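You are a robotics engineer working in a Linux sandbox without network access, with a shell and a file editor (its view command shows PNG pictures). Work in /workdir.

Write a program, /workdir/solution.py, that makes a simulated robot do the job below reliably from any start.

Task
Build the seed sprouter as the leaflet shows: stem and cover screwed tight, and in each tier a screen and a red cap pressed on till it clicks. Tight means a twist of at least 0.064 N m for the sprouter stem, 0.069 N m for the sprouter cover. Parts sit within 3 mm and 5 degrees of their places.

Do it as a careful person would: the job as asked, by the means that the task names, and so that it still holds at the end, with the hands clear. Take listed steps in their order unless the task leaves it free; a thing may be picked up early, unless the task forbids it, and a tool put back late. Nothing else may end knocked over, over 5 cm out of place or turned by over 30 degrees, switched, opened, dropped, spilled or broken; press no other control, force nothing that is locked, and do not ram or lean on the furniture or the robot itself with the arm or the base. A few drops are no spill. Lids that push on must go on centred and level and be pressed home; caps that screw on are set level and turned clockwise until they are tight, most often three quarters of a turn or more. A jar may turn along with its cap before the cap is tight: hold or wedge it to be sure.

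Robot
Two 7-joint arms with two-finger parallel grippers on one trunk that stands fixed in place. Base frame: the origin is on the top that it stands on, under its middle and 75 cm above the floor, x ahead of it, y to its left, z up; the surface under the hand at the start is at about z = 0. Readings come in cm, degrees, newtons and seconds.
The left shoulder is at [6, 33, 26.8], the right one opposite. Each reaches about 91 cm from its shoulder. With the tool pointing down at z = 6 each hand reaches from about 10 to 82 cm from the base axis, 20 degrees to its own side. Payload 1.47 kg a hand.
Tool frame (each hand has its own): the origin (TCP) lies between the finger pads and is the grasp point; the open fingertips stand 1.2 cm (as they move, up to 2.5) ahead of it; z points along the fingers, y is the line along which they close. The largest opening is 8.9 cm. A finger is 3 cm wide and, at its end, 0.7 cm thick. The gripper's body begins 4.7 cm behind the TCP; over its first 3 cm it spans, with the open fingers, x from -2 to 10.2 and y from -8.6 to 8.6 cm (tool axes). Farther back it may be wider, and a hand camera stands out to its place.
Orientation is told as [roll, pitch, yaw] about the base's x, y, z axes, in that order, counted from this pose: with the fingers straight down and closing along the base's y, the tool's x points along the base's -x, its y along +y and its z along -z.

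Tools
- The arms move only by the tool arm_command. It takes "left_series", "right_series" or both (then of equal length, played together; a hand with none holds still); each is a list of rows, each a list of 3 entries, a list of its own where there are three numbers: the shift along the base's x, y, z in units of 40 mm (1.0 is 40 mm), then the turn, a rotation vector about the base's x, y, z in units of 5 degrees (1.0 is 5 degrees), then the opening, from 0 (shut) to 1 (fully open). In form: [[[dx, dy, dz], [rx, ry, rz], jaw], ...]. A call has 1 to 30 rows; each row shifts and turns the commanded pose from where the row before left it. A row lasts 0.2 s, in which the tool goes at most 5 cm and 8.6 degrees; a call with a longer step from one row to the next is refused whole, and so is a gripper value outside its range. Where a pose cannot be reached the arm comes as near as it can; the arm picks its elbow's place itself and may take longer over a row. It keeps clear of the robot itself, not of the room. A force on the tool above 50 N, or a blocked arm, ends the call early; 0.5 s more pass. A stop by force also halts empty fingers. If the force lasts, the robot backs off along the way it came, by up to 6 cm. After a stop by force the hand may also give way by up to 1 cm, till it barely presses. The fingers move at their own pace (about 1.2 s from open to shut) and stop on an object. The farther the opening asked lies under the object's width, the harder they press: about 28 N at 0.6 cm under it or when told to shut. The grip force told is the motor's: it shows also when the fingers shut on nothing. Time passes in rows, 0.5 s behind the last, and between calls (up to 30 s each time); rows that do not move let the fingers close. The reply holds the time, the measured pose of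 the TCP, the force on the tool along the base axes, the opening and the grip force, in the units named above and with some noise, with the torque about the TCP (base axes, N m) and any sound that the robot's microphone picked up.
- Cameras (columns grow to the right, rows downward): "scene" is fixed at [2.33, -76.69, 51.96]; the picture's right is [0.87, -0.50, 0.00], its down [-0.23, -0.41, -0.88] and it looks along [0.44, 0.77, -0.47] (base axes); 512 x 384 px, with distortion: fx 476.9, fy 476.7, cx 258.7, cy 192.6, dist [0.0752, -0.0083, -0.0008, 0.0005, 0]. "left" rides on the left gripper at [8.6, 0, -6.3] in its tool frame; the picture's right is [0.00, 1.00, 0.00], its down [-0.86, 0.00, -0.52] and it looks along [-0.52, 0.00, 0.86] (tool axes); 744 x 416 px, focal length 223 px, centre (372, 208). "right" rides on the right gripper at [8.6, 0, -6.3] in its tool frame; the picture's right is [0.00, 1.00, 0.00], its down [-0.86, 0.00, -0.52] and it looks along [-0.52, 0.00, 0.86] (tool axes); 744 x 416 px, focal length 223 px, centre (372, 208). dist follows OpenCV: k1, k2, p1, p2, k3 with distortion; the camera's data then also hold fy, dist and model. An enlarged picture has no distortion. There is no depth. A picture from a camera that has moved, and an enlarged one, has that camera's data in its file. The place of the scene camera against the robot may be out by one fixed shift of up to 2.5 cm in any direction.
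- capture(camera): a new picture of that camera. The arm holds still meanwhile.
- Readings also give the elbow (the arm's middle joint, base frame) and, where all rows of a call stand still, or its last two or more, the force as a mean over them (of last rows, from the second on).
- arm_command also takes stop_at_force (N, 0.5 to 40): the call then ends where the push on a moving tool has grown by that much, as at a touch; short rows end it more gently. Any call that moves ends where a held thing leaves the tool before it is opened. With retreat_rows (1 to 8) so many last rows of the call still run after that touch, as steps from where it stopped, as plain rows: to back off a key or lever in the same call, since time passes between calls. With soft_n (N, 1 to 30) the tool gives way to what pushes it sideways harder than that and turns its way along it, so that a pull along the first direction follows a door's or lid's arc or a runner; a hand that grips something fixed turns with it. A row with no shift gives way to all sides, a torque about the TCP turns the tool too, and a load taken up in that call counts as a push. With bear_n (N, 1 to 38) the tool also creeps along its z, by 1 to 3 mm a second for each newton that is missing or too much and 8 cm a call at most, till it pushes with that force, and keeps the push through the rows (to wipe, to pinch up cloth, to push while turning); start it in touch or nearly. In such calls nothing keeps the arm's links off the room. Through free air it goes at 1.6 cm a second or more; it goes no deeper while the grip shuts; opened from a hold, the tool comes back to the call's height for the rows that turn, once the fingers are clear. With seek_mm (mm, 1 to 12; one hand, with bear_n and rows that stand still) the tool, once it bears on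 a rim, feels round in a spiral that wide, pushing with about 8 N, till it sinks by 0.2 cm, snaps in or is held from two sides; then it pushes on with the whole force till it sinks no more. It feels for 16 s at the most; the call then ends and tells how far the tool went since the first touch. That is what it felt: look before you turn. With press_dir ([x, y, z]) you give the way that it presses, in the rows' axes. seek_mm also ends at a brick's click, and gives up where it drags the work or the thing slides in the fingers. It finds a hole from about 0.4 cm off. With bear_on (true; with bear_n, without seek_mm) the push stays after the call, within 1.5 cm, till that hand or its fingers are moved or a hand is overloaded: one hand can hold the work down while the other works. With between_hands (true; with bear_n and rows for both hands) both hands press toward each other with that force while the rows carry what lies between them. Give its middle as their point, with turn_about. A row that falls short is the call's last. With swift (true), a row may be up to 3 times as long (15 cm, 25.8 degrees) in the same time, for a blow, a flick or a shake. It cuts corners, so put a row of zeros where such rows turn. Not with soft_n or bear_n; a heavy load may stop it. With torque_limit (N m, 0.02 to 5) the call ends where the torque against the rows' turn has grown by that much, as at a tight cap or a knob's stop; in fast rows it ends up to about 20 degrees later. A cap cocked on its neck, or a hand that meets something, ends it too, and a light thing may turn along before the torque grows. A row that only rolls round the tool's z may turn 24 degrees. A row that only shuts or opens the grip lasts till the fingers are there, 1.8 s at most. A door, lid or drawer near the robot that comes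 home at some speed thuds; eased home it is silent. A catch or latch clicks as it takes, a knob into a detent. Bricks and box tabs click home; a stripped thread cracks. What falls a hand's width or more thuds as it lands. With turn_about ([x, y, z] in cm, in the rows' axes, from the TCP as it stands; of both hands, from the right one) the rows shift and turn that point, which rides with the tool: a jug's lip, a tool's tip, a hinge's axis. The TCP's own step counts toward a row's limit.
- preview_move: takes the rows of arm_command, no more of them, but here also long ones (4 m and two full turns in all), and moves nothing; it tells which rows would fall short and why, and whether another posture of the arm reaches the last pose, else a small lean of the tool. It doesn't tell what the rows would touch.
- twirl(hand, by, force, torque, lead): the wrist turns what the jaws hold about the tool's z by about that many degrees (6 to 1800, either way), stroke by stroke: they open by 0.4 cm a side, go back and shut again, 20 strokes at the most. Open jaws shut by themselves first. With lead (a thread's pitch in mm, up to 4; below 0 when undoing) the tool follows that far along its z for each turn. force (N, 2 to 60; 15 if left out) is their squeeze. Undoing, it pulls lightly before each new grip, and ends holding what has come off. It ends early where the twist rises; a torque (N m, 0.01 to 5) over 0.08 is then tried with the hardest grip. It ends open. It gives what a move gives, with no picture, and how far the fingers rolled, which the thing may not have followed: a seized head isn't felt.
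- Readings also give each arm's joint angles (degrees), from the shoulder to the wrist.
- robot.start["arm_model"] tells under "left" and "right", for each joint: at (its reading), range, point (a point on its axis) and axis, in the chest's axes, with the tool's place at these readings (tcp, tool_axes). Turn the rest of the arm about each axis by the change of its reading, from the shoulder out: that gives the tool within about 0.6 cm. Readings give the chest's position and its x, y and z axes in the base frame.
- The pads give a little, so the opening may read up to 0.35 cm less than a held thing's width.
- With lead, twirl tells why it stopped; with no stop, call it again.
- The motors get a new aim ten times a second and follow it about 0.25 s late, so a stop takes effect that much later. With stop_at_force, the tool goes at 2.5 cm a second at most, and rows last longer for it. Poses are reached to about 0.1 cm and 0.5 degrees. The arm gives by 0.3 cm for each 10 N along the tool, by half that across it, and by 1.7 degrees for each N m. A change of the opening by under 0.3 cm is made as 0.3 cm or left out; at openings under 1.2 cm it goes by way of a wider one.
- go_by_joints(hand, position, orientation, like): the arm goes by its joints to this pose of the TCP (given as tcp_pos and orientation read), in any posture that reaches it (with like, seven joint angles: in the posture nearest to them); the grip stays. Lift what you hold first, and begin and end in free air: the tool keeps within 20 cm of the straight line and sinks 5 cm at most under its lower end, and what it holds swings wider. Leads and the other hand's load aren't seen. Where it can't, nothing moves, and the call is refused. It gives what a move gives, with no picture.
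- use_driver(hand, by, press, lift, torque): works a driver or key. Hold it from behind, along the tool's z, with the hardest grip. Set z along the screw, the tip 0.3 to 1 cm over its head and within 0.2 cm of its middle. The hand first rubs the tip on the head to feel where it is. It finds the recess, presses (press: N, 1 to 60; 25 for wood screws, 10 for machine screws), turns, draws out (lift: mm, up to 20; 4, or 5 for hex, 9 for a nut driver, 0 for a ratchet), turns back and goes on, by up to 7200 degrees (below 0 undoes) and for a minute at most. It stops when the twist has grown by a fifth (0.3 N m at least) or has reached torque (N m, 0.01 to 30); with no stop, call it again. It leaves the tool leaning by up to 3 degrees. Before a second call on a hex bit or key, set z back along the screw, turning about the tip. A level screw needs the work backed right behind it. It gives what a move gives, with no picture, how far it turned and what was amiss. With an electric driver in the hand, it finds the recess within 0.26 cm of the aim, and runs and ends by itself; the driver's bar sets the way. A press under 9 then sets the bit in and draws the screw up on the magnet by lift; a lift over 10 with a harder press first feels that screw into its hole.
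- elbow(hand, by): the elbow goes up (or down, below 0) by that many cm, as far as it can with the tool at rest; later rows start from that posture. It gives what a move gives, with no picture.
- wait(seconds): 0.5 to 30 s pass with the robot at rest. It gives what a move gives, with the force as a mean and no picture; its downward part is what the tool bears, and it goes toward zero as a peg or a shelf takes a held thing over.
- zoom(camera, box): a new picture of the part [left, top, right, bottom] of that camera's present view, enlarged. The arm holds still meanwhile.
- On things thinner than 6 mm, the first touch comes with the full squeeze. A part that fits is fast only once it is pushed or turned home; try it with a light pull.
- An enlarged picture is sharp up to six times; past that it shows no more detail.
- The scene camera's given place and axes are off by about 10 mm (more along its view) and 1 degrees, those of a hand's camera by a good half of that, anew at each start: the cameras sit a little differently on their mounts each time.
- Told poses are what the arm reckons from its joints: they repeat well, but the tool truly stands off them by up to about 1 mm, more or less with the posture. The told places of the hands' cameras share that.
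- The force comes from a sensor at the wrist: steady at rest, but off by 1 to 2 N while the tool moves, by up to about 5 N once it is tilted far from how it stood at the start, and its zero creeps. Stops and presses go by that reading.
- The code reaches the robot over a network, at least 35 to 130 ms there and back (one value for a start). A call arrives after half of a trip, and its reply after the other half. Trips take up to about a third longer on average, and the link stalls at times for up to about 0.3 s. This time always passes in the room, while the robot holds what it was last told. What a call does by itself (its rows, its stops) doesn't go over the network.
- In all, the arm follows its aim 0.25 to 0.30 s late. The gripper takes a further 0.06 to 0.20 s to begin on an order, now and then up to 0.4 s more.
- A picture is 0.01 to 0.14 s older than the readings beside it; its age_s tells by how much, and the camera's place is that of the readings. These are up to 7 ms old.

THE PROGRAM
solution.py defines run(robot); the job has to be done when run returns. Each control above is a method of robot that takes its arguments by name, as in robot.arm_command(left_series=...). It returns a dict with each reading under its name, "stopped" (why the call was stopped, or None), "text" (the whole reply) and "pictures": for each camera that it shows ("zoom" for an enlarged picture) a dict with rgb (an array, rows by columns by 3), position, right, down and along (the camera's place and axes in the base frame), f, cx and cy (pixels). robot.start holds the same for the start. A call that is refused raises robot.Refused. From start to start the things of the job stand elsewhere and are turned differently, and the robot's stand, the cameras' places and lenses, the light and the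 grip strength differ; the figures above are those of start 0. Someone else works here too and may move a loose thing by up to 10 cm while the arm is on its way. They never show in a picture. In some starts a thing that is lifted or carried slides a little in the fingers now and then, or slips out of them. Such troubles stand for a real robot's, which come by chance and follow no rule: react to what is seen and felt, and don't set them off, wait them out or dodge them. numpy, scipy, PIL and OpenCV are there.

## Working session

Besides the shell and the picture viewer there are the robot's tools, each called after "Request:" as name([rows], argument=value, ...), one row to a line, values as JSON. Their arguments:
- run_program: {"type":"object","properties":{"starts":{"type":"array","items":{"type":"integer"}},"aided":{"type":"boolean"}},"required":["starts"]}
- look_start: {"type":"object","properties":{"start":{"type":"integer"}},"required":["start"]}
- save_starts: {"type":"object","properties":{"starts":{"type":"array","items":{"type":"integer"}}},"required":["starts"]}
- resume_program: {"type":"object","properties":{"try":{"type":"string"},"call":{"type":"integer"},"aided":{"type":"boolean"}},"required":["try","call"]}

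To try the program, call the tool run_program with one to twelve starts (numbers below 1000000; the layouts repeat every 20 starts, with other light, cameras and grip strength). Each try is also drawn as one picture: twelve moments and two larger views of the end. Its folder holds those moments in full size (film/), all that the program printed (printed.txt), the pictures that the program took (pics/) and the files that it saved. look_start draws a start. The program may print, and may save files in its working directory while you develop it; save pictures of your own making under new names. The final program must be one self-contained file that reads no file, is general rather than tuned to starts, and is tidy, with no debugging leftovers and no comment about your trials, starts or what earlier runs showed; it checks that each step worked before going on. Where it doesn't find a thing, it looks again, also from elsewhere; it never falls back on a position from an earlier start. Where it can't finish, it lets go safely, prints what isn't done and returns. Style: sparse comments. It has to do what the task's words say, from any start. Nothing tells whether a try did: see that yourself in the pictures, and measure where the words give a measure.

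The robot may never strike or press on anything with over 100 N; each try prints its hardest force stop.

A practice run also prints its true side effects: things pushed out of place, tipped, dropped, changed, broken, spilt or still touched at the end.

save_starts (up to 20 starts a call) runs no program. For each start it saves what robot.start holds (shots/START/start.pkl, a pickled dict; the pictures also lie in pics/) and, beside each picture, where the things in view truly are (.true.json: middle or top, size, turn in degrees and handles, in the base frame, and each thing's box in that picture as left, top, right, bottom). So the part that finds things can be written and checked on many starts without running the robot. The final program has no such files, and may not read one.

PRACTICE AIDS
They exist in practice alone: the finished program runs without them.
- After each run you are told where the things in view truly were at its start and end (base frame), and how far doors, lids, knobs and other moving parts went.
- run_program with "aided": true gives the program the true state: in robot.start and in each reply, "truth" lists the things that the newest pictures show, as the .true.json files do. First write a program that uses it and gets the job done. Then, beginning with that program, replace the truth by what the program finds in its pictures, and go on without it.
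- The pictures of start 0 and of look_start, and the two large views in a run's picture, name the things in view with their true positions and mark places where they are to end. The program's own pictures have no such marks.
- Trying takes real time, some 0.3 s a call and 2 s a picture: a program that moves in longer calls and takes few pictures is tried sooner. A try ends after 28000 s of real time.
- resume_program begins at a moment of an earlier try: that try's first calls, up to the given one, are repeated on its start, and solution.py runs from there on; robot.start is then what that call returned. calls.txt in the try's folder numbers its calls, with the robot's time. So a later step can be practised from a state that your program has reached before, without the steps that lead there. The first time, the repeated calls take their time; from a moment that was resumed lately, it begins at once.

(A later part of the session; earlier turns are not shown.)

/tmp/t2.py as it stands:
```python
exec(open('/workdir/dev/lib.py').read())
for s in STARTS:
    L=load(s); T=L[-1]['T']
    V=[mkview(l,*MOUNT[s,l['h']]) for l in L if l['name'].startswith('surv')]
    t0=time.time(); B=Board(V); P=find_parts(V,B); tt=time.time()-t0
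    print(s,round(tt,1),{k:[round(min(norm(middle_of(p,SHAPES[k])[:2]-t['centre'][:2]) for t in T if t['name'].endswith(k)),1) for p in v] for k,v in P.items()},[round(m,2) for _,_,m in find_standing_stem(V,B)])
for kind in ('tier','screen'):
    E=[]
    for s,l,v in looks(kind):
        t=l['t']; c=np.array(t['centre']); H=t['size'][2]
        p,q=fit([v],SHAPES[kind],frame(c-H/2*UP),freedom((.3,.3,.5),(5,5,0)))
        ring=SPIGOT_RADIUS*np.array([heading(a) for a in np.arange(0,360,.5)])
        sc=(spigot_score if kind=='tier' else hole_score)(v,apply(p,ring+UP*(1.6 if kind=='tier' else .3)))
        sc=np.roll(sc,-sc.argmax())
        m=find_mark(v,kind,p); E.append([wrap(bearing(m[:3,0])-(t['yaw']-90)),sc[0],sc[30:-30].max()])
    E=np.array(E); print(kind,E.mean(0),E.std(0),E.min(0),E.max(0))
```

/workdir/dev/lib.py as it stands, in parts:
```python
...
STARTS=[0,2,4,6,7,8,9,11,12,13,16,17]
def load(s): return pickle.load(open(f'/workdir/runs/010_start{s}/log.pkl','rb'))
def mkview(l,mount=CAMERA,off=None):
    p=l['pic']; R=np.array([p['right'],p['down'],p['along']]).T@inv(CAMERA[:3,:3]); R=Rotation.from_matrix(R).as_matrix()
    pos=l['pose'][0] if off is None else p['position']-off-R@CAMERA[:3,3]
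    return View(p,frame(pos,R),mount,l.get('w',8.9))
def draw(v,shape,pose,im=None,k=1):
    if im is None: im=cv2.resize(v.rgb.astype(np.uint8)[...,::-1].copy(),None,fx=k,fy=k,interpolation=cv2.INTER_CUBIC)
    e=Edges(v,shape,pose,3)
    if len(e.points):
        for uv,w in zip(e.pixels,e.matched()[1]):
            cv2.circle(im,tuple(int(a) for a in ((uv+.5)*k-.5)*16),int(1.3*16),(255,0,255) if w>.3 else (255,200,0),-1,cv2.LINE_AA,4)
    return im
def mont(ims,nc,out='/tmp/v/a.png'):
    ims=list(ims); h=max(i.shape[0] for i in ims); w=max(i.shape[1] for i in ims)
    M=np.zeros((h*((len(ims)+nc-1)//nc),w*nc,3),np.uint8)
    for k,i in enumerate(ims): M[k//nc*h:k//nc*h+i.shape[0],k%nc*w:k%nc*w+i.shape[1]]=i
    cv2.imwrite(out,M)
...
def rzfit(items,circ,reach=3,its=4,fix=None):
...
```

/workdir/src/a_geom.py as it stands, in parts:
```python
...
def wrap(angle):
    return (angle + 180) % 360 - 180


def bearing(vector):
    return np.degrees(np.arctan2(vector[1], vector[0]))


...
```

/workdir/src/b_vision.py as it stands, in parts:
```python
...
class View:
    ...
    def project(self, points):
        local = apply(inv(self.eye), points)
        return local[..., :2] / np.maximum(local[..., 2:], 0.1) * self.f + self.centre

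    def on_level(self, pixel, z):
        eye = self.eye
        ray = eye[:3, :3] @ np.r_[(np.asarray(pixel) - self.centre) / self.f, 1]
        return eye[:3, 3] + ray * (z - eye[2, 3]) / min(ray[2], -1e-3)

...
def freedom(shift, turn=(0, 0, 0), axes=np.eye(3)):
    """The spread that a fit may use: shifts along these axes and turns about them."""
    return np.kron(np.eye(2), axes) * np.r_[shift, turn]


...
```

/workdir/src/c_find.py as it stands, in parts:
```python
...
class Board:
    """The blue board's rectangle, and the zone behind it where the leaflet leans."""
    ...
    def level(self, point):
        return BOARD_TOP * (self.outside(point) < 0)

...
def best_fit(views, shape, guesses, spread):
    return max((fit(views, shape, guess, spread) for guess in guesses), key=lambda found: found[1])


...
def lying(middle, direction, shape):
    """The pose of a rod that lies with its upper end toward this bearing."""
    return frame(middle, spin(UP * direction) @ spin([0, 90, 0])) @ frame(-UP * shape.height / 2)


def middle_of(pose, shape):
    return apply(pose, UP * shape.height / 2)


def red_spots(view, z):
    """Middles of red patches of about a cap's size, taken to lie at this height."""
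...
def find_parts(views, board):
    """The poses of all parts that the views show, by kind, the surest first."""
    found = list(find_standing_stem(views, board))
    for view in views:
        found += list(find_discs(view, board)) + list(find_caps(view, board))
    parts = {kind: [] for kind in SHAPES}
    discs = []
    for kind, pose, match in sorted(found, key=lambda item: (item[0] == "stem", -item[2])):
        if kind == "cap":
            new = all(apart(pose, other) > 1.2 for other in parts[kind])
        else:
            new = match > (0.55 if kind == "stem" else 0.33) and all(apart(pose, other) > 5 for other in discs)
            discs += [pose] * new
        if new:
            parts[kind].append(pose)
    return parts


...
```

```bash
cd /workdir && python3 - <<'EOF'
s=open('src/c_find.py').read()
s=s.replace('''            discs += [pose] * new
        if new:
            parts[kind].append(pose)
''','''            if new:
                discs.append(pose)
        if new:
            parts[kind].append(pose)
''')
open('src/c_find.py','w').write(s)
EOF
python3 /tmp/t2.py 2>&1 | sed 's/np.float64//g; s/[()]//g'
```

```text
0 6.9 {'base': [0.1], 'stem': [0.1], 'tier': [0.1, 0.1, 0.1], 'screen': [0.1, 0.1, 0.1], 'cap': [0.1, 0.1, 0.0], 'cover': [0.1]} [0.78, 0.3]
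2 7.2 {'base': [0.1], 'stem': [0.0], 'tier': [0.0, 0.0, 0.1], 'screen': [0.2, 0.1, 0.1], 'cap': [0.0, 0.2, 0.2], 'cover': [0.2]} [0.72, 0.34]
4 5.9 {'base': [0.2], 'stem': [0.2], 'tier': [0.1, 0.0, 0.1, 13.0], 'screen': [0.2, 0.1, 0.2], 'cap': [0.2, 0.2, 0.2], 'cover': [0.2]} [0.46, 0.8, 0.37, 0.33]
6 10.1 {'base': [0.1], 'stem': [0.1], 'tier': [0.1, 0.1, 0.1], 'screen': [0.2, 0.1, 0.1], 'cap': [0.1, 0.1, 0.2], 'cover': [0.1]} [0.76, 0.28, 0.41]
7 7.0 {'base': [0.0], 'stem': [0.0], 'tier': [0.0, 0.0, 0.0], 'screen': [0.0, 0.1, 0.0], 'cap': [0.0, 0.1, 0.1], 'cover': [0.1]} [0.75, 0.3, 0.33]
8 6.9 {'base': [0.1], 'stem': [0.1], 'tier': [0.0, 0.1, 0.1], 'screen': [0.1, 0.0, 0.1], 'cap': [0.1, 0.1, 0.1], 'cover': [0.0]} [0.44, 0.81, 0.31]
9 7.4 {'base': [0.1], 'stem': [0.1], 'tier': [0.1, 0.1, 0.1], 'screen': [0.0, 0.1, 0.1], 'cap': [0.6, 0.1, 0.1], 'cover': [0.2]} [0.73, 0.35, 0.38]
11 7.8 {'base': [0.0], 'stem': [0.0], 'tier': [0.0, 0.1, 0.1], 'screen': [0.0, 0.1, 0.0], 'cap': [0.0, 0.0, 0.0], 'cover': [0.1]} [0.75, 0.29]
12 8.3 {'base': [0.0], 'stem': [0.0], 'tier': [0.0, 0.0, 0.0], 'screen': [0.0, 0.0, 0.1], 'cap': [0.0, 0.1, 0.1], 'cover': [0.2]} [0.8, 0.32]
13 6.1 {'base': [0.1], 'stem': [0.0], 'tier': [0.0, 0.1, 0.1], 'screen': [0.1, 0.0, 0.0], 'cap': [0.1, 0.1, 0.0], 'cover': [0.1]} [0.77, 0.31]
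16 7.9 {'base': [0.1], 'stem': [0.1], 'tier': [0.1, 0.0, 0.0], 'screen': [0.1, 0.1, 0.1], 'cap': [0.0, 0.1, 0.0], 'cover': [0.1]} [0.73, 0.35, 0.32]
17 8.7 {'base': [0.1], 'stem': [0.0], 'tier': [0.2, 0.2, 0.1], 'screen': [0.0, 0.1, 0.0], 'cap': [0.0, 0.1, 0.1], 'cover': [0.2]} [0.76, 0.31]
tier [0.03  0.536 0.014] [0.263 0.089 0.012] [-0.422  0.266  0.001] [0.643 0.683 0.045]
screen [-0.13   0.312  0.009] [0.362 0.082 0.013] [-0.792  0.149 -0.   ] [0.727 0.4   0.046]
```

```bash
cd /workdir && cat >> src/c_find.py <<'EOF'
def fit_lying_cap(view, near, board):
    """The pose of the cap that lies nearest to this point, or None."""
    pixels = [p for p in red_spots(view, near[2]) if norm(view.on_level(p, near[2]) - near) < 2.5]
    if not pixels:
        return None
    pixel = min(pixels, key=lambda p: norm(view.on_level(p, near[2]) - near))
    levels = {near[2]} if near[2] > 3 else {0.8 + board.level(near + [side, 0, 0]) for side in (-0.7, 0.7)}
    guesses = [lying(view.on_level(pixel, z), direction, CAP) for z in levels for direction in range(0, 360, 30)]
    pose, match = best_fit([view], CAP, guesses, freedom((0.08, 0.08, 0.05), (0, 0, 9)))
    return pose if match > 0.4 else None


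EOF
cat > /tmp/t2.py <<'EOF'
exec(open('/workdir/dev/lib.py').read())
ims=[];E=[];items=[]
def crop(v,shape,p,c,r,k):
    im=draw(v,shape,p,k=k); u=((v.project(c)+.5)*k).astype(int); im=cv2.copyMakeBorder(im,r,r,r,r,0); return im[u[1]:u[1]+2*r,u[0]:u[0]+2*r]
for s in STARTS:
    L=load(s); B=Board([mkview(l,*MOUNT[s,l['h']]) for l in L if l['name'].startswith('surv')])
    for l in L:
        if not l['name'].startswith('cap_'): continue
        v=mkview(l,*MOUNT[s,l['h']]); c=np.array(l['t']['centre']); p=fit_lying_cap(v,c,B)
        if p is None: print('none',s,l['name']); ims.append(v.rgb[::2,::3,::-1].astype(np.uint8)); continue
        m=middle_of(p,CAP); d=bearing(p[:3,2]); sp=freedom((.08,.08,.05),(0,0,9))
        q=fit([v],CAP,p,sp)[1]; q2=fit([v],CAP,lying(m,d+180,CAP),sp)[1]
        E.append(np.r_[m-c,q,q2,wrap(d-l['t']['yaw'])]); ims.append(crop(v,CAP,p,m,125,1.3)); items.append((v,p,CAP.rings))
E=np.array(E); print(E.mean(0),E.std(0)); print(E[:,3:].T.round(2)); mont(ims,8)
for c in CAP.circles: print('   ',c,rzfit(items,c))
EOF
python3 /tmp/t2.py 2>&1
```

```text
[ 0.027 -0.012 -0.053  0.673  0.527 23.538] [ 0.067  0.058  0.205  0.056  0.064 73.502]
[[  0.64   0.68   0.72   0.68   0.69   0.72   0.7    0.63   0.66   0.64   0.64   0.66   0.7    0.78   0.8    0.76   0.71   0.63   0.65   0.55   0.6    0.6    0.74
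    0.66   0.64   0.74   0.75   0.69   0.65   0.62   0.6    0.57   0.66   0.71   0.69   0.67]
 [  0.57   0.59   0.44   0.49   0.56   0.46   0.43   0.55   0.56   0.62   0.53   0.58   0.58   0.58   0.52   0.6    0.63   0.53   0.53   0.44   0.51   0.45   0.57
    0.53   0.52   0.44   0.46   0.4    0.59   0.49   0.52   0.46   0.45   0.58   0.67   0.53]
 [ 88.45  93.59 -87.7    0.05  76.94  -0.39  90.66  91.22 -61.82  -0.46  -0.34  92.79  89.75 -89.15  89.77  92.68 -90.02  89.81   0.94  91.94  89.58  -0.84 -89.67
   92.71   0.36 -89.81  89.89  -0.41  88.43  93.33 -90.89   3.05  91.78 -89.87  89.62 -88.62]]
    (0.8, 0.0) (0.793, -0.006, 'share', 0.54, 'n', 545, 'rms', 0.77)
    (0.45, 0.0) (0.472, -0.006, 'share', 0.54, 'n', 360, 'rms', 0.69)
    (0.8, 1.8) (0.797, 1.803, 'share', 0.58, 'n', 427, 'rms', 0.54)
    (0.6, 2.0) (0.597, 2.002, 'share', 0.75, 'n', 440, 'rms', 0.43)
```

View /tmp/v/a.png

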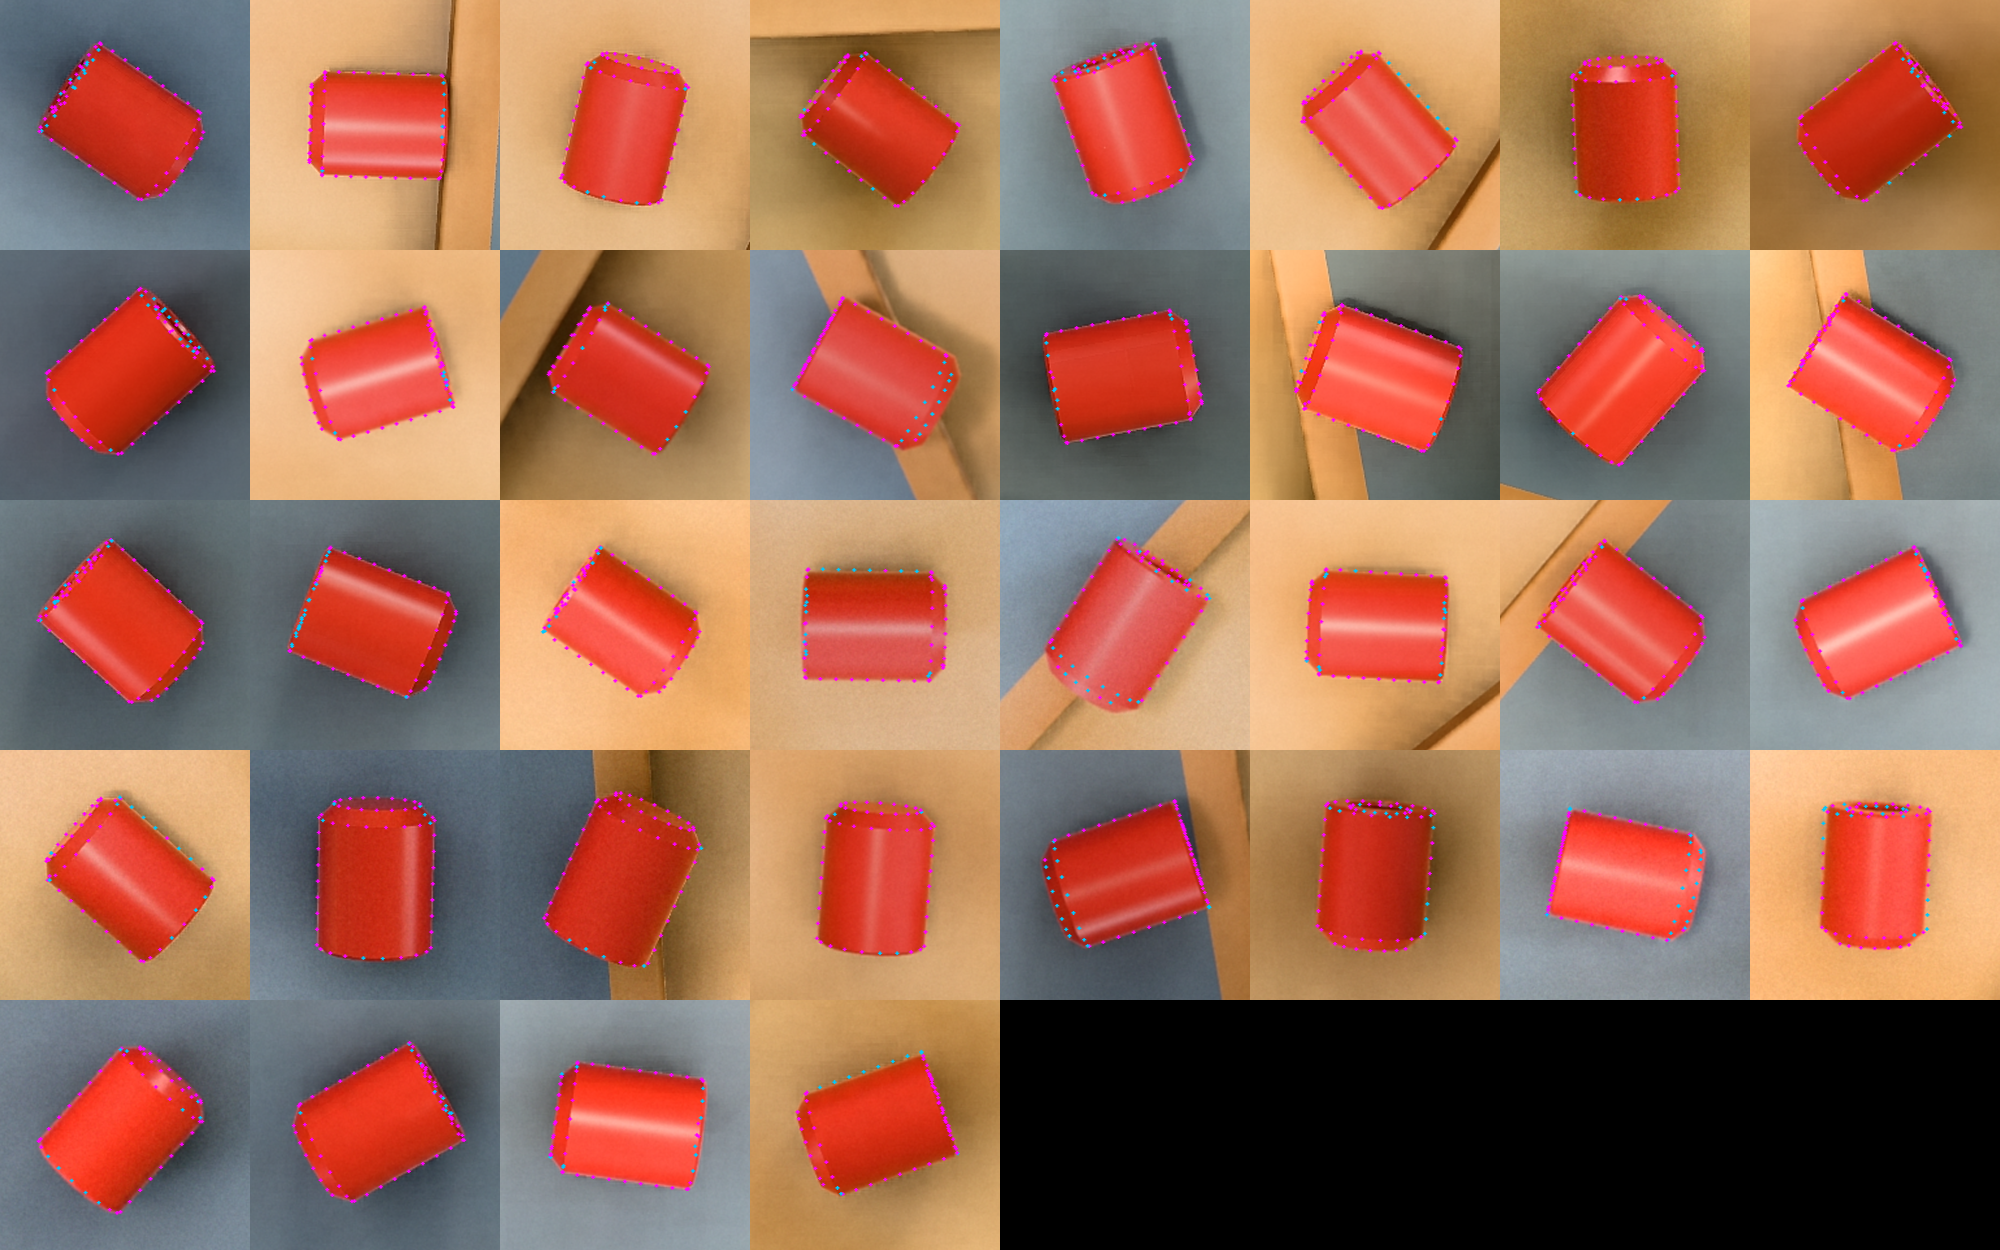

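```bash
cd /workdir && python3 - <<'EOF'
import pickle
for s in (0,7):
    S=pickle.load(open(f'shots/{s}/start.pkl','rb'))
    print({k:(v if k not in('pictures','arm_model','text','truth') else '..') for k,v in S.items()})
print(S['text'][-300:]); print(S['arm_model']['left'])
import numpy as np
print([ (np.round(pickle.load(open(f'shots/{s}/start.pkl','rb'))['left_tcp_pos']).tolist(),np.round(pickle.load(open(f'shots/{s}/start.pkl','rb'))['right_tcp_pos']).tolist()) for s in range(0,20,2)])
EOF
```

```text
{'stopped': None, 'text': '..', 'time': 0.0, 'left_tcp_pos': [47.86, 45.66, 26.21], 'left_orientation': [0.0, -0.1, 0.0], 'left_contact_force': [0.0, 0.0, 0.0], 'left_torque': [0.0, 0.0, 0.0], 'left_grip_width': 8.87, 'left_finger_force': 0.2, 'left_joint angles': [-90.8, -20.8, 65.7, 118.7, 20.0, 71.3, 146.8], 'left_elbow': [10.89, 24.69, 55.02], 'right_tcp_pos': [38.86, -5.21, 35.13], 'right_orientation': [0.0, -0.1, -0.1], 'right_contact_force': [0.0, 0.0, 0.0], 'right_torque': [0.0, 0.0, 0.0], 'right_grip_width': 8.87, 'right_finger_force': 0.0, 'right_joint angles': [36.8, -9.3, 3.1, 106.8, 0.5, 82.5, -140.1], 'right_elbow': [6.21, -32.5, 56.59], 'chest position': [-0.0, -0.01, 26.82], 'chest axes': [[1.0, -0.0002, 0.0], [0.0002, 1.0, 0.0], [0.0, 0.0, 1.0]], 'pictures': '..', 'arm_model': '..'}
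{'stopped': None, 'text': '..', 'time': 0.0, 'left_tcp_pos': [43.38, 40.2, 29.37], 'left_orientation': [0.0, 0.0, 0.0], 'left_contact_force': [0.0, 0.0, 0.0], 'left_torque': [0.0, 0.0, 0.0], 'left_grip_width': 8.87, 'left_finger_force': 0.2, 'left_joint angles': [-61.3, -26.8, 41.5, 124.6, 17.8, 76.8, 152.8], 'left_elbow': [4.4, 22.8, 54.68], 'right_tcp_pos': [46.23, -2.06, 34.08], 'right_orientation': [0.0, 0.0, 0.0], 'right_contact_force': [0.0, 0.0, 0.0], 'right_torque': [0.0, 0.0, 0.0], 'right_grip_width': 8.87, 'right_finger_force': 0.0, 'right_joint angles': [29.9, 5.9, 8.2, 91.5, -0.8, 82.7, -141.8], 'right_elbow': [12.71, -28.31, 55.4], 'chest position': [0.0, 0.0, 26.8], 'chest axes': [[1.0, -0.0002, 0.0], [0.0002, 1.0, 0.0], [0.0, 0.0, 1.0]], 'pictures': '..', 'arm_model': '..'}
orce: [0.0, 0.0, 0.0]
right_torque: [0.0, 0.0, 0.0]
right_grip_width: 8.87
right_finger_force: 0.0
right_joint angles: [29.9, 5.9, 8.2, 91.5, -0.8, 82.7, -141.8]
right_elbow: [12.71, -28.31, 55.4]
chest position: [0.0, 0.0, 26.8]
chest axes: [[1.0, -0.0002, 0.0], [0.0002, 1.0, 0.0], [0.0, 0.0, 1.0]]
{'at': [-61.26, -26.78, 41.47, 124.6, 17.84, 76.77, 152.78], 'range': [[-175.0, 175.0], [-116.0, 118.0], [-175.0, 175.0], [-3.0, 181.0], [-175.0, 175.0], [-95.0, 178.0], [-175.0, 175.0]], 'point': [[6.0, 33.0, 0.0], [6.0, 33.0, 0.0], [-0.35, 21.43, 26.16], [4.39, 22.83, 27.93], [36.63, 36.73, 27.27], [36.63, 36.73, 27.27], [43.39, 40.21, 17.57]], 'axis': [[0.0, 0.0, -1.0], [-0.8768, 0.4808, 0.0], [0.2166, 0.395, -0.8928], [-0.3727, 0.8787, 0.2983], [-0.8657, -0.445, 0.2291], [-0.4571, 0.8894, 0.0002], [0.0003, 0.0, 1.0]], 'slides': [False, False, False, False, False, False, False], 'tcp': [43.38, 40.21, 2.59], 'tool_axes': [[-1.0, 0.0004, 0.0003], [0.0004, 1.0, 0.0], [-0.0003, 0.0, -1.0]]}
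[([48.0, 46.0, 26.0], [39.0, -5.0, 35.0]), ([37.0, 34.0, 33.0], [46.0, 2.0, 35.0]), ([34.0, 31.0, 34.0], [46.0, -2.0, 30.0]), ([37.0, 28.0, 32.0], [46.0, -1.0, 29.0]), ([23.0, 69.0, 25.0], [51.0, 1.0, 28.0]), ([42.0, 33.0, 30.0], [46.0, 0.0, 33.0]), ([39.0, 40.0, 29.0], [39.0, -3.0, 30.0]), ([37.0, 27.0, 35.0], [46.0, -2.0, 34.0]), ([35.0, 30.0, 36.0], [39.0, -5.0, 29.0]), ([41.0, 35.0, 26.0], [39.0, -5.0, 33.0])]
```

```bash
cd /workdir; ls; wc -l src/*.py; cat src/a_geom.py; cat src/b_vision.py
```

```text
dev
pics
runs
shots
solution.py
src
start0
   77 src/a_geom.py
  235 src/b_vision.py
  259 src/c_find.py
  571 total
"""Builds the seed sprouter: stem, three times tier, screen and cap, then the cover.

Lengths are in cm and angles in degrees. Poses are 4 x 4 matrices. A part's z is its axis, its
origin the middle of its lower end, and its x points to its spigot or to the hole for it.
"""
import cv2
import numpy as np
from numpy.linalg import inv, norm
from scipy.optimize import least_squares
from scipy.spatial.transform import Rotation

SIDES = {"left": 1, "right": -1}
DOWN = np.diag([-1.0, 1.0, -1.0])
UP = np.array([0.0, 0.0, 1.0])


def spin(vector):
    return Rotation.from_rotvec(vector, degrees=True).as_matrix()


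def rotvec(matrix):
    return Rotation.from_matrix(matrix).as_rotvec(degrees=True)


def frame(position=(0, 0, 0), axes=np.eye(3)):
    pose = np.eye(4)
    pose[:3, :3], pose[:3, 3] = axes, position
    return pose


def apply(pose, points):
    return np.asarray(points) @ pose[:3, :3].T + pose[:3, 3]


def shifted(pose, by):
    return frame(by) @ pose


def turned(pose, angle):
    return pose @ frame(axes=spin(UP * angle))


def pointing(yaw, tilt=0.0):
    """Tool axes, fingers down; the camera lies toward yaw + 180 and a tilt raises it."""
    return spin(UP * yaw) @ spin([0, tilt, 0]) @ DOWN


def wrap(angle):
    return (angle + 180) % 360 - 180


def bearing(vector):
    return np.degrees(np.arctan2(vector[1], vector[0]))


def heading(angle):
    return np.array([np.cos(np.radians(angle)), np.sin(np.radians(angle)), 0.0])


def unit(vector):
    return vector / np.maximum(norm(vector, axis=-1, keepdims=True), 1e-9)


def swing(axis):
    """The shortest rotation vector that takes the vertical to this axis."""
    cross = np.cross(UP, axis) + [1e-12, 0, 0]
    return cross / norm(cross) * np.degrees(np.arctan2(norm(cross), axis[2]))


def lean(pose):
    return norm(swing(pose[:3, 2]))


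def apart(a, b):
    return norm(a[:2, 3] - b[:2, 3])


class Shape:
    """A turned part: circular edges (r, z), outer walls (r, z0, z1), opaque rings (r0, r1, z0, z1)."""

    def __init__(self, circles, walls=(), rings=()):
        self.circles, self.walls, self.rings = list(circles), list(walls), list(rings)
        self.radius = max(r for r, _ in self.circles)
        self.height = max(z for _, z in self.circles)

    def carrying(self, other, z):
        return Shape(self.circles + [(r, a + z) for r, a in other.circles],
                     self.walls + [(r, a + z, b + z) for r, a, b in other.walls],
                     self.rings + [(r, s, a + z, b + z) for r, s, a, b in other.rings])

    def outline(self, eye):
        """Short strokes, nine points each, along the edges that show from eye."""
        along = np.linspace(-0.45, 0.45, 9)
        strokes = []
        for r, z in self.circles:
            count = int(14 + 7 * r)
            angle = (np.arange(count)[:, None] + along) * 2 * np.pi / count
            strokes.append(np.stack([r * np.cos(angle), r * np.sin(angle), z + 0 * angle], -1))
        for r, low, high in self.walls:
            if norm(eye[:2]) > 1.5 * r:
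                count = int(4 + 2 * (high - low))
                z = low + (np.arange(count)[:, None] + 0.5 + along) * (high - low) / count
                for side in (-1, 1):
                    graze = bearing(eye) + side * np.degrees(np.arccos(r / norm(eye[:2])))
                    strokes.append(r * heading(graze) + z[..., None] * UP)
        strokes = np.concatenate(strokes)
        middle = strokes[:, 4]
        ray = middle[:, None] + unit(eye - middle)[:, None] * np.arange(0.12, 14, 0.12)[:, None]
        r, z = norm(ray[..., :2], axis=-1), ray[..., 2]
        for r0, r1, z0, z1 in self.rings:
            hit = (r > r0 + 0.02) & (r < r1 - 0.02) & (z > z0 + 0.02) & (z < z1 - 0.02)
            keep = ~hit.any(1)
            strokes, r, z = strokes[keep], r[keep], z[keep]
        return strokes


BASE = Shape([(6.5, 2.8), (6.29, 3.0), (5.08, 3.0), (4.69, 1.38), (1.2, 3.0), (1.6, 1.3), (6.5, 1.59), (6.5, 2.06)],
             rings=[(-1, 6.5, 0, 1.3), (5.0, 6.5, 0, 2.8), (5.08, 6.3, 0, 3.0), (-1, 1.2, 0, 3.0),
                    (-1, 0.3, 0, 4.2)])
STEM = Shape([(0.7, 0.13), (0.7, 8.72), (0.49, 9.0), (0.3, 10.1), (0.2, 10.2)], [(0.7, 0.2, 8.6), (0.3, 9.1, 10.0)],
             [(-1, 0.7, 0, 8.7), (-1, 0.5, 0, 9.0), (-1, 0.3, 0, 10.1)])
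TIER = Shape([(5.5, 3.0), (5.245, 3.0), (5.25, 0.28), (5.5, 0.1), (1.2, 2.84), (0.75, 3.0), (1.2, 0.3)])
SCREEN = Shape([(4.98, 0.3), (1.63, 2.17), (1.27, 2.18), (1.64, 0.3)],
               rings=[(1.27, 4.98, 0, 0.3), (1.27, 1.63, 0, 2.17)])
COVER = Shape([(5.6, 0.3), (1.48, 2.82), (1.2, 3.1), (1.48, 1.65)],
              rings=[(-1, 5.6, 0, 0.3), (-1, 1.48, 1.65, 2.82), (-1, 1.2, 0, 3.1)])
CAP = Shape([(0.8, 0.0), (0.45, 0.0), (0.8, 1.8), (0.6, 2.0)], [(0.8, 0.1, 1.7)],
            [(-1, 0.8, 0, 1.8), (-1, 0.68, 0, 2.0)])

CAMERA = frame([8.6, 0, -6.3], np.array([[0, 1, 0], [-0.856, 0, -0.517], [-0.517, 0, 0.856]]).T)
FOCAL, PICTURE = 222.8, np.array([744, 416])
WIDEST = 8.9


def finger_reach(opening):
    return 2.5 - 1.3 * max(0, (opening - 3.5) / (WIDEST - 3.5)) ** 1.7


def finger_boxes(opening):
    """The pads, their backs and the knuckles, as low and high corners in the tool frame."""
    half, tip = opening / 2, finger_reach(opening)
    boxes = []
    for x, thick, z0, z1 in ((1.55, 0.7, tip - 3.9, tip), (1.1, 1.4, -4.7, tip - 1.4), (1.7, 3.2, -4.7, tip - 3.6)):
        boxes += [[(-x, half, z0), (x, half + thick, z1)], [(-x, -half - thick, z0), (x, -half, z1)]]
    return np.array(boxes + [[(-2.1, -6, -12), (2.1, 6, -4.7)]])


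class View:
    """A picture from a hand camera, with the tool's pose and the camera's mount."""

    def __init__(self, picture, tool, mount, opening):
        self.rgb = picture["rgb"].astype(np.float32)
        self.smooth = cv2.GaussianBlur(self.rgb, (0, 0), 0.8)
        self.f, self.centre = picture["f"], np.array([picture["cx"], picture["cy"]]) - 0.5
        self.size = np.array(self.rgb.shape[1::-1])
        self.tool, self.mount, self.opening = tool, mount, opening

    @property
    def eye(self):
        return self.tool @ self.mount

    def project(self, points):
        local = apply(inv(self.eye), points)
        return local[..., :2] / np.maximum(local[..., 2:], 0.1) * self.f + self.centre

    def on_level(self, pixel, z):
        eye = self.eye
        ray = eye[:3, :3] @ np.r_[(np.asarray(pixel) - self.centre) / self.f, 1]
        return eye[:3, 3] + ray * (z - eye[2, 3]) / min(ray[2], -1e-3)

    def scale(self, point):
        return self.f / max(apply(inv(self.eye), point)[2], 1.0)

    def sample(self, pixels):
        grid = pixels.reshape(-1, pixels.shape[-2], 2).astype(np.float32)
        colours = cv2.remap(self.smooth, grid, None, cv2.INTER_LINEAR, borderMode=cv2.BORDER_REPLICATE)
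        return colours.reshape(pixels.shape[:-1] + (3,))

    def colours(self, points):
        return self.sample(self.project(points))

    def shows(self, points, margin=0.06):
        """Which points lie in the picture and not behind the gripper."""
        pixels = self.project(points)
        seen = ((pixels > 3) & (pixels < self.size - 4)).all(-1)
        start = self.mount[:3, 3]
        step = apply(inv(self.tool), points) - start + 1e-9
        for low, high in finger_boxes(self.opening):
            a, b = (low - margin - start) / step, (high + margin - start) / step
            enter, leave = np.minimum(a, b).max(-1), np.maximum(a, b).min(-1)
            seen &= (enter > leave) | (enter > 1)
        return seen


class Edges:
    """The edges that a view shows near a posed shape's outline: up to four across each stroke."""

    def __init__(self, view, shape, pose, reach):
        self.view = view
        strokes = apply(pose, shape.outline(apply(inv(pose), view.eye[:3, 3])))
        self.total = len(strokes)
        strokes = strokes[view.shows(strokes).all(1)]
        self.points = strokes[:, 4]
        self.offset = self.weight = np.zeros((0, 4))
        self.pixels = self.normal = np.zeros((0, 2))
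        if not len(strokes):
            return
        pixels = view.project(strokes)
        normal = unit(np.gradient(pixels, axis=1))[..., ::-1] * [1, -1]
        self.pixels, self.normal = pixels[:, 4], normal[:, 4]
        steps = np.arange(-np.ceil(reach) - 1.5, np.ceil(reach) + 1.6, 0.5)
        profile = view.sample(pixels[:, :, None] + normal[:, :, None] * steps[:, None]).mean(1)
        slope = norm(profile[:, 4:] - profile[:, :-4], axis=-1) / 2
        grain = min(2 * np.percentile(slope, 15), 0.8)
        before, here, after = slope[:, :-2], slope[:, 1:-1], slope[:, 2:]
        strength = np.where((here > before) & (here >= after), np.maximum(here - grain, 0), 0)
        offset = steps[3:-3] + 0.25 * (before - after) / np.minimum(before + after - 2 * here, -1e-6)
        best = np.argsort(-strength, axis=1)[:, :4]
        strength = np.take_along_axis(strength, best, 1)
        self.offset, self.weight = np.take_along_axis(offset, best, 1), strength / (strength + 2)

    def jacobian(self, pivot):
        """Pixels across each stroke for a shift (cm) and a turn (degrees) about the pivot."""
        eye = self.view.eye
        local = apply(inv(eye), self.points)
        depth = local[:, 2:]
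        pull = np.c_[self.normal, -(self.normal * local[:, :2]).sum(1, keepdims=True) / depth]
        pull = pull * self.view.f / depth @ eye[:3, :3].T
        return np.c_[pull, np.radians(np.cross(self.points - pivot, pull))]

    def matched(self, blur=1.2):
        fit = self.weight * np.exp(-0.5 * (self.offset / blur) ** 2)
        best = fit.argmax(1)[:, None]
        return np.take_along_axis(self.offset, best, 1)[:, 0], np.take_along_axis(fit, best, 1)[:, 0]


def freedom(shift, turn=(0, 0, 0), axes=np.eye(3)):
    """The spread that a fit may use: shifts along these axes and turns about them."""
    return np.kron(np.eye(2), axes) * np.r_[shift, turn]


def best_step(jacobian, offset, weight, start, spread):
    """The pose step, in units of its prior spread, that puts most strokes on an edge."""
    rng = np.random.default_rng(0)
    size = len(start)
    jacobian, offset, weight = (a.astype(np.float32) for a in (jacobian, offset, weight))

    def fits(steps, blur):
        miss = (steps.astype(np.float32) @ jacobian.T)[..., None] - offset
        return weight * np.exp(-0.5 * np.minimum(miss / np.float32(blur), 8) ** 2)

    def score(steps, blur):
        return fits(steps, blur).max(-1).sum(-1) - 0.5 * ((steps + start) ** 2).sum(-1)

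    def polish(step, blur):
        for blur in (2 * blur, 1.5 * blur, blur, blur, blur):
            fit = fits(step[None], blur)[0]
            pick = np.arange(len(fit)), fit.argmax(1)
            gain = jacobian.T * fit[pick] / blur ** 2
            step = np.linalg.solve(gain @ jacobian + np.eye(size), gain @ offset[pick] - start)
        return step

    steps = np.zeros((1, size))
    if spread:
        steps = rng.normal(size=(1200, size)) * spread
        for _ in range(5):
            blur = max(1.0, 0.3 * (steps @ jacobian.T).std(0).mean())
            steps = steps[np.argsort(-score(steps, blur))[:30]]
            kick = np.linalg.cholesky(np.cov(steps.T) + 1e-6 * np.eye(size))
            kept = steps
            steps = np.r_[kept, np.repeat(kept, 15, 0) + rng.normal(size=(450, size)) @ kick.T * 0.5]
        steps = np.r_[kept[:8], np.zeros((1, size))]
    steps = np.array([polish(step, 0.8) for step in steps])
    return steps[score(steps, 0.8).argmax()]


def fit(views, shape, guess, spread):
    """Moves a shape onto its edges in the views. Gives its pose and the share of it that matches."""
    pose, state = guess, np.zeros(6)
    centre = UP * shape.height / 2
    for search in (1.0, 0.2, 0, 0):
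        pivot = apply(pose, centre)
        size = norm(spread[:3], axis=0).max() + 0.5 * np.radians(norm(spread[3:], axis=0).max()) * shape.height
        edges = [Edges(v, shape, pose, 3 + 2.2 * search * size * v.scale(pivot)) for v in views]
        if sum(len(e.points) for e in edges) < 12:
            return pose, 0.0
        step = best_step(np.concatenate([e.jacobian(pivot) for e in edges]) @ spread,
                         np.concatenate([e.offset for e in edges]),
                         np.concatenate([e.weight for e in edges]), state, search)
        state += step
        move = spread @ step
        pose = frame(pivot + move[:3], spin(move[3:])) @ shifted(pose, -pivot)
    match = np.concatenate([Edges(v, shape, pose, 3).matched()[1] for v in views])
    return pose, float(match.sum() / max(len(match), 12))


def calibrate(views, poses):
    """The camera's mount from the base's poses in several views. Also gives the base and the misfit."""
    seen = [inv(view.eye) @ pose @ frame(2.5 * UP) for view, pose in zip(views, poses)]

    def mount(x):
        return CAMERA @ frame(x[:3], spin(x[3:6]))

    def misses(x):
        placed = [view.tool @ mount(x) @ pose for view, pose in zip(views, seen)]
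        return np.concatenate([np.r_[(p[:3, 3] - x[6:]) / 0.04, swing(p[:3, 2])[:2] / 0.15] for p in placed]
                              + [x[:6] / 0.7])

    result = least_squares(misses, np.r_[np.zeros(6), apply(poses[0], 2.5 * UP)])
    return mount(result.x), frame(result.x[6:] - 2.5 * UP), np.sqrt(np.mean(result.fun ** 2))
```

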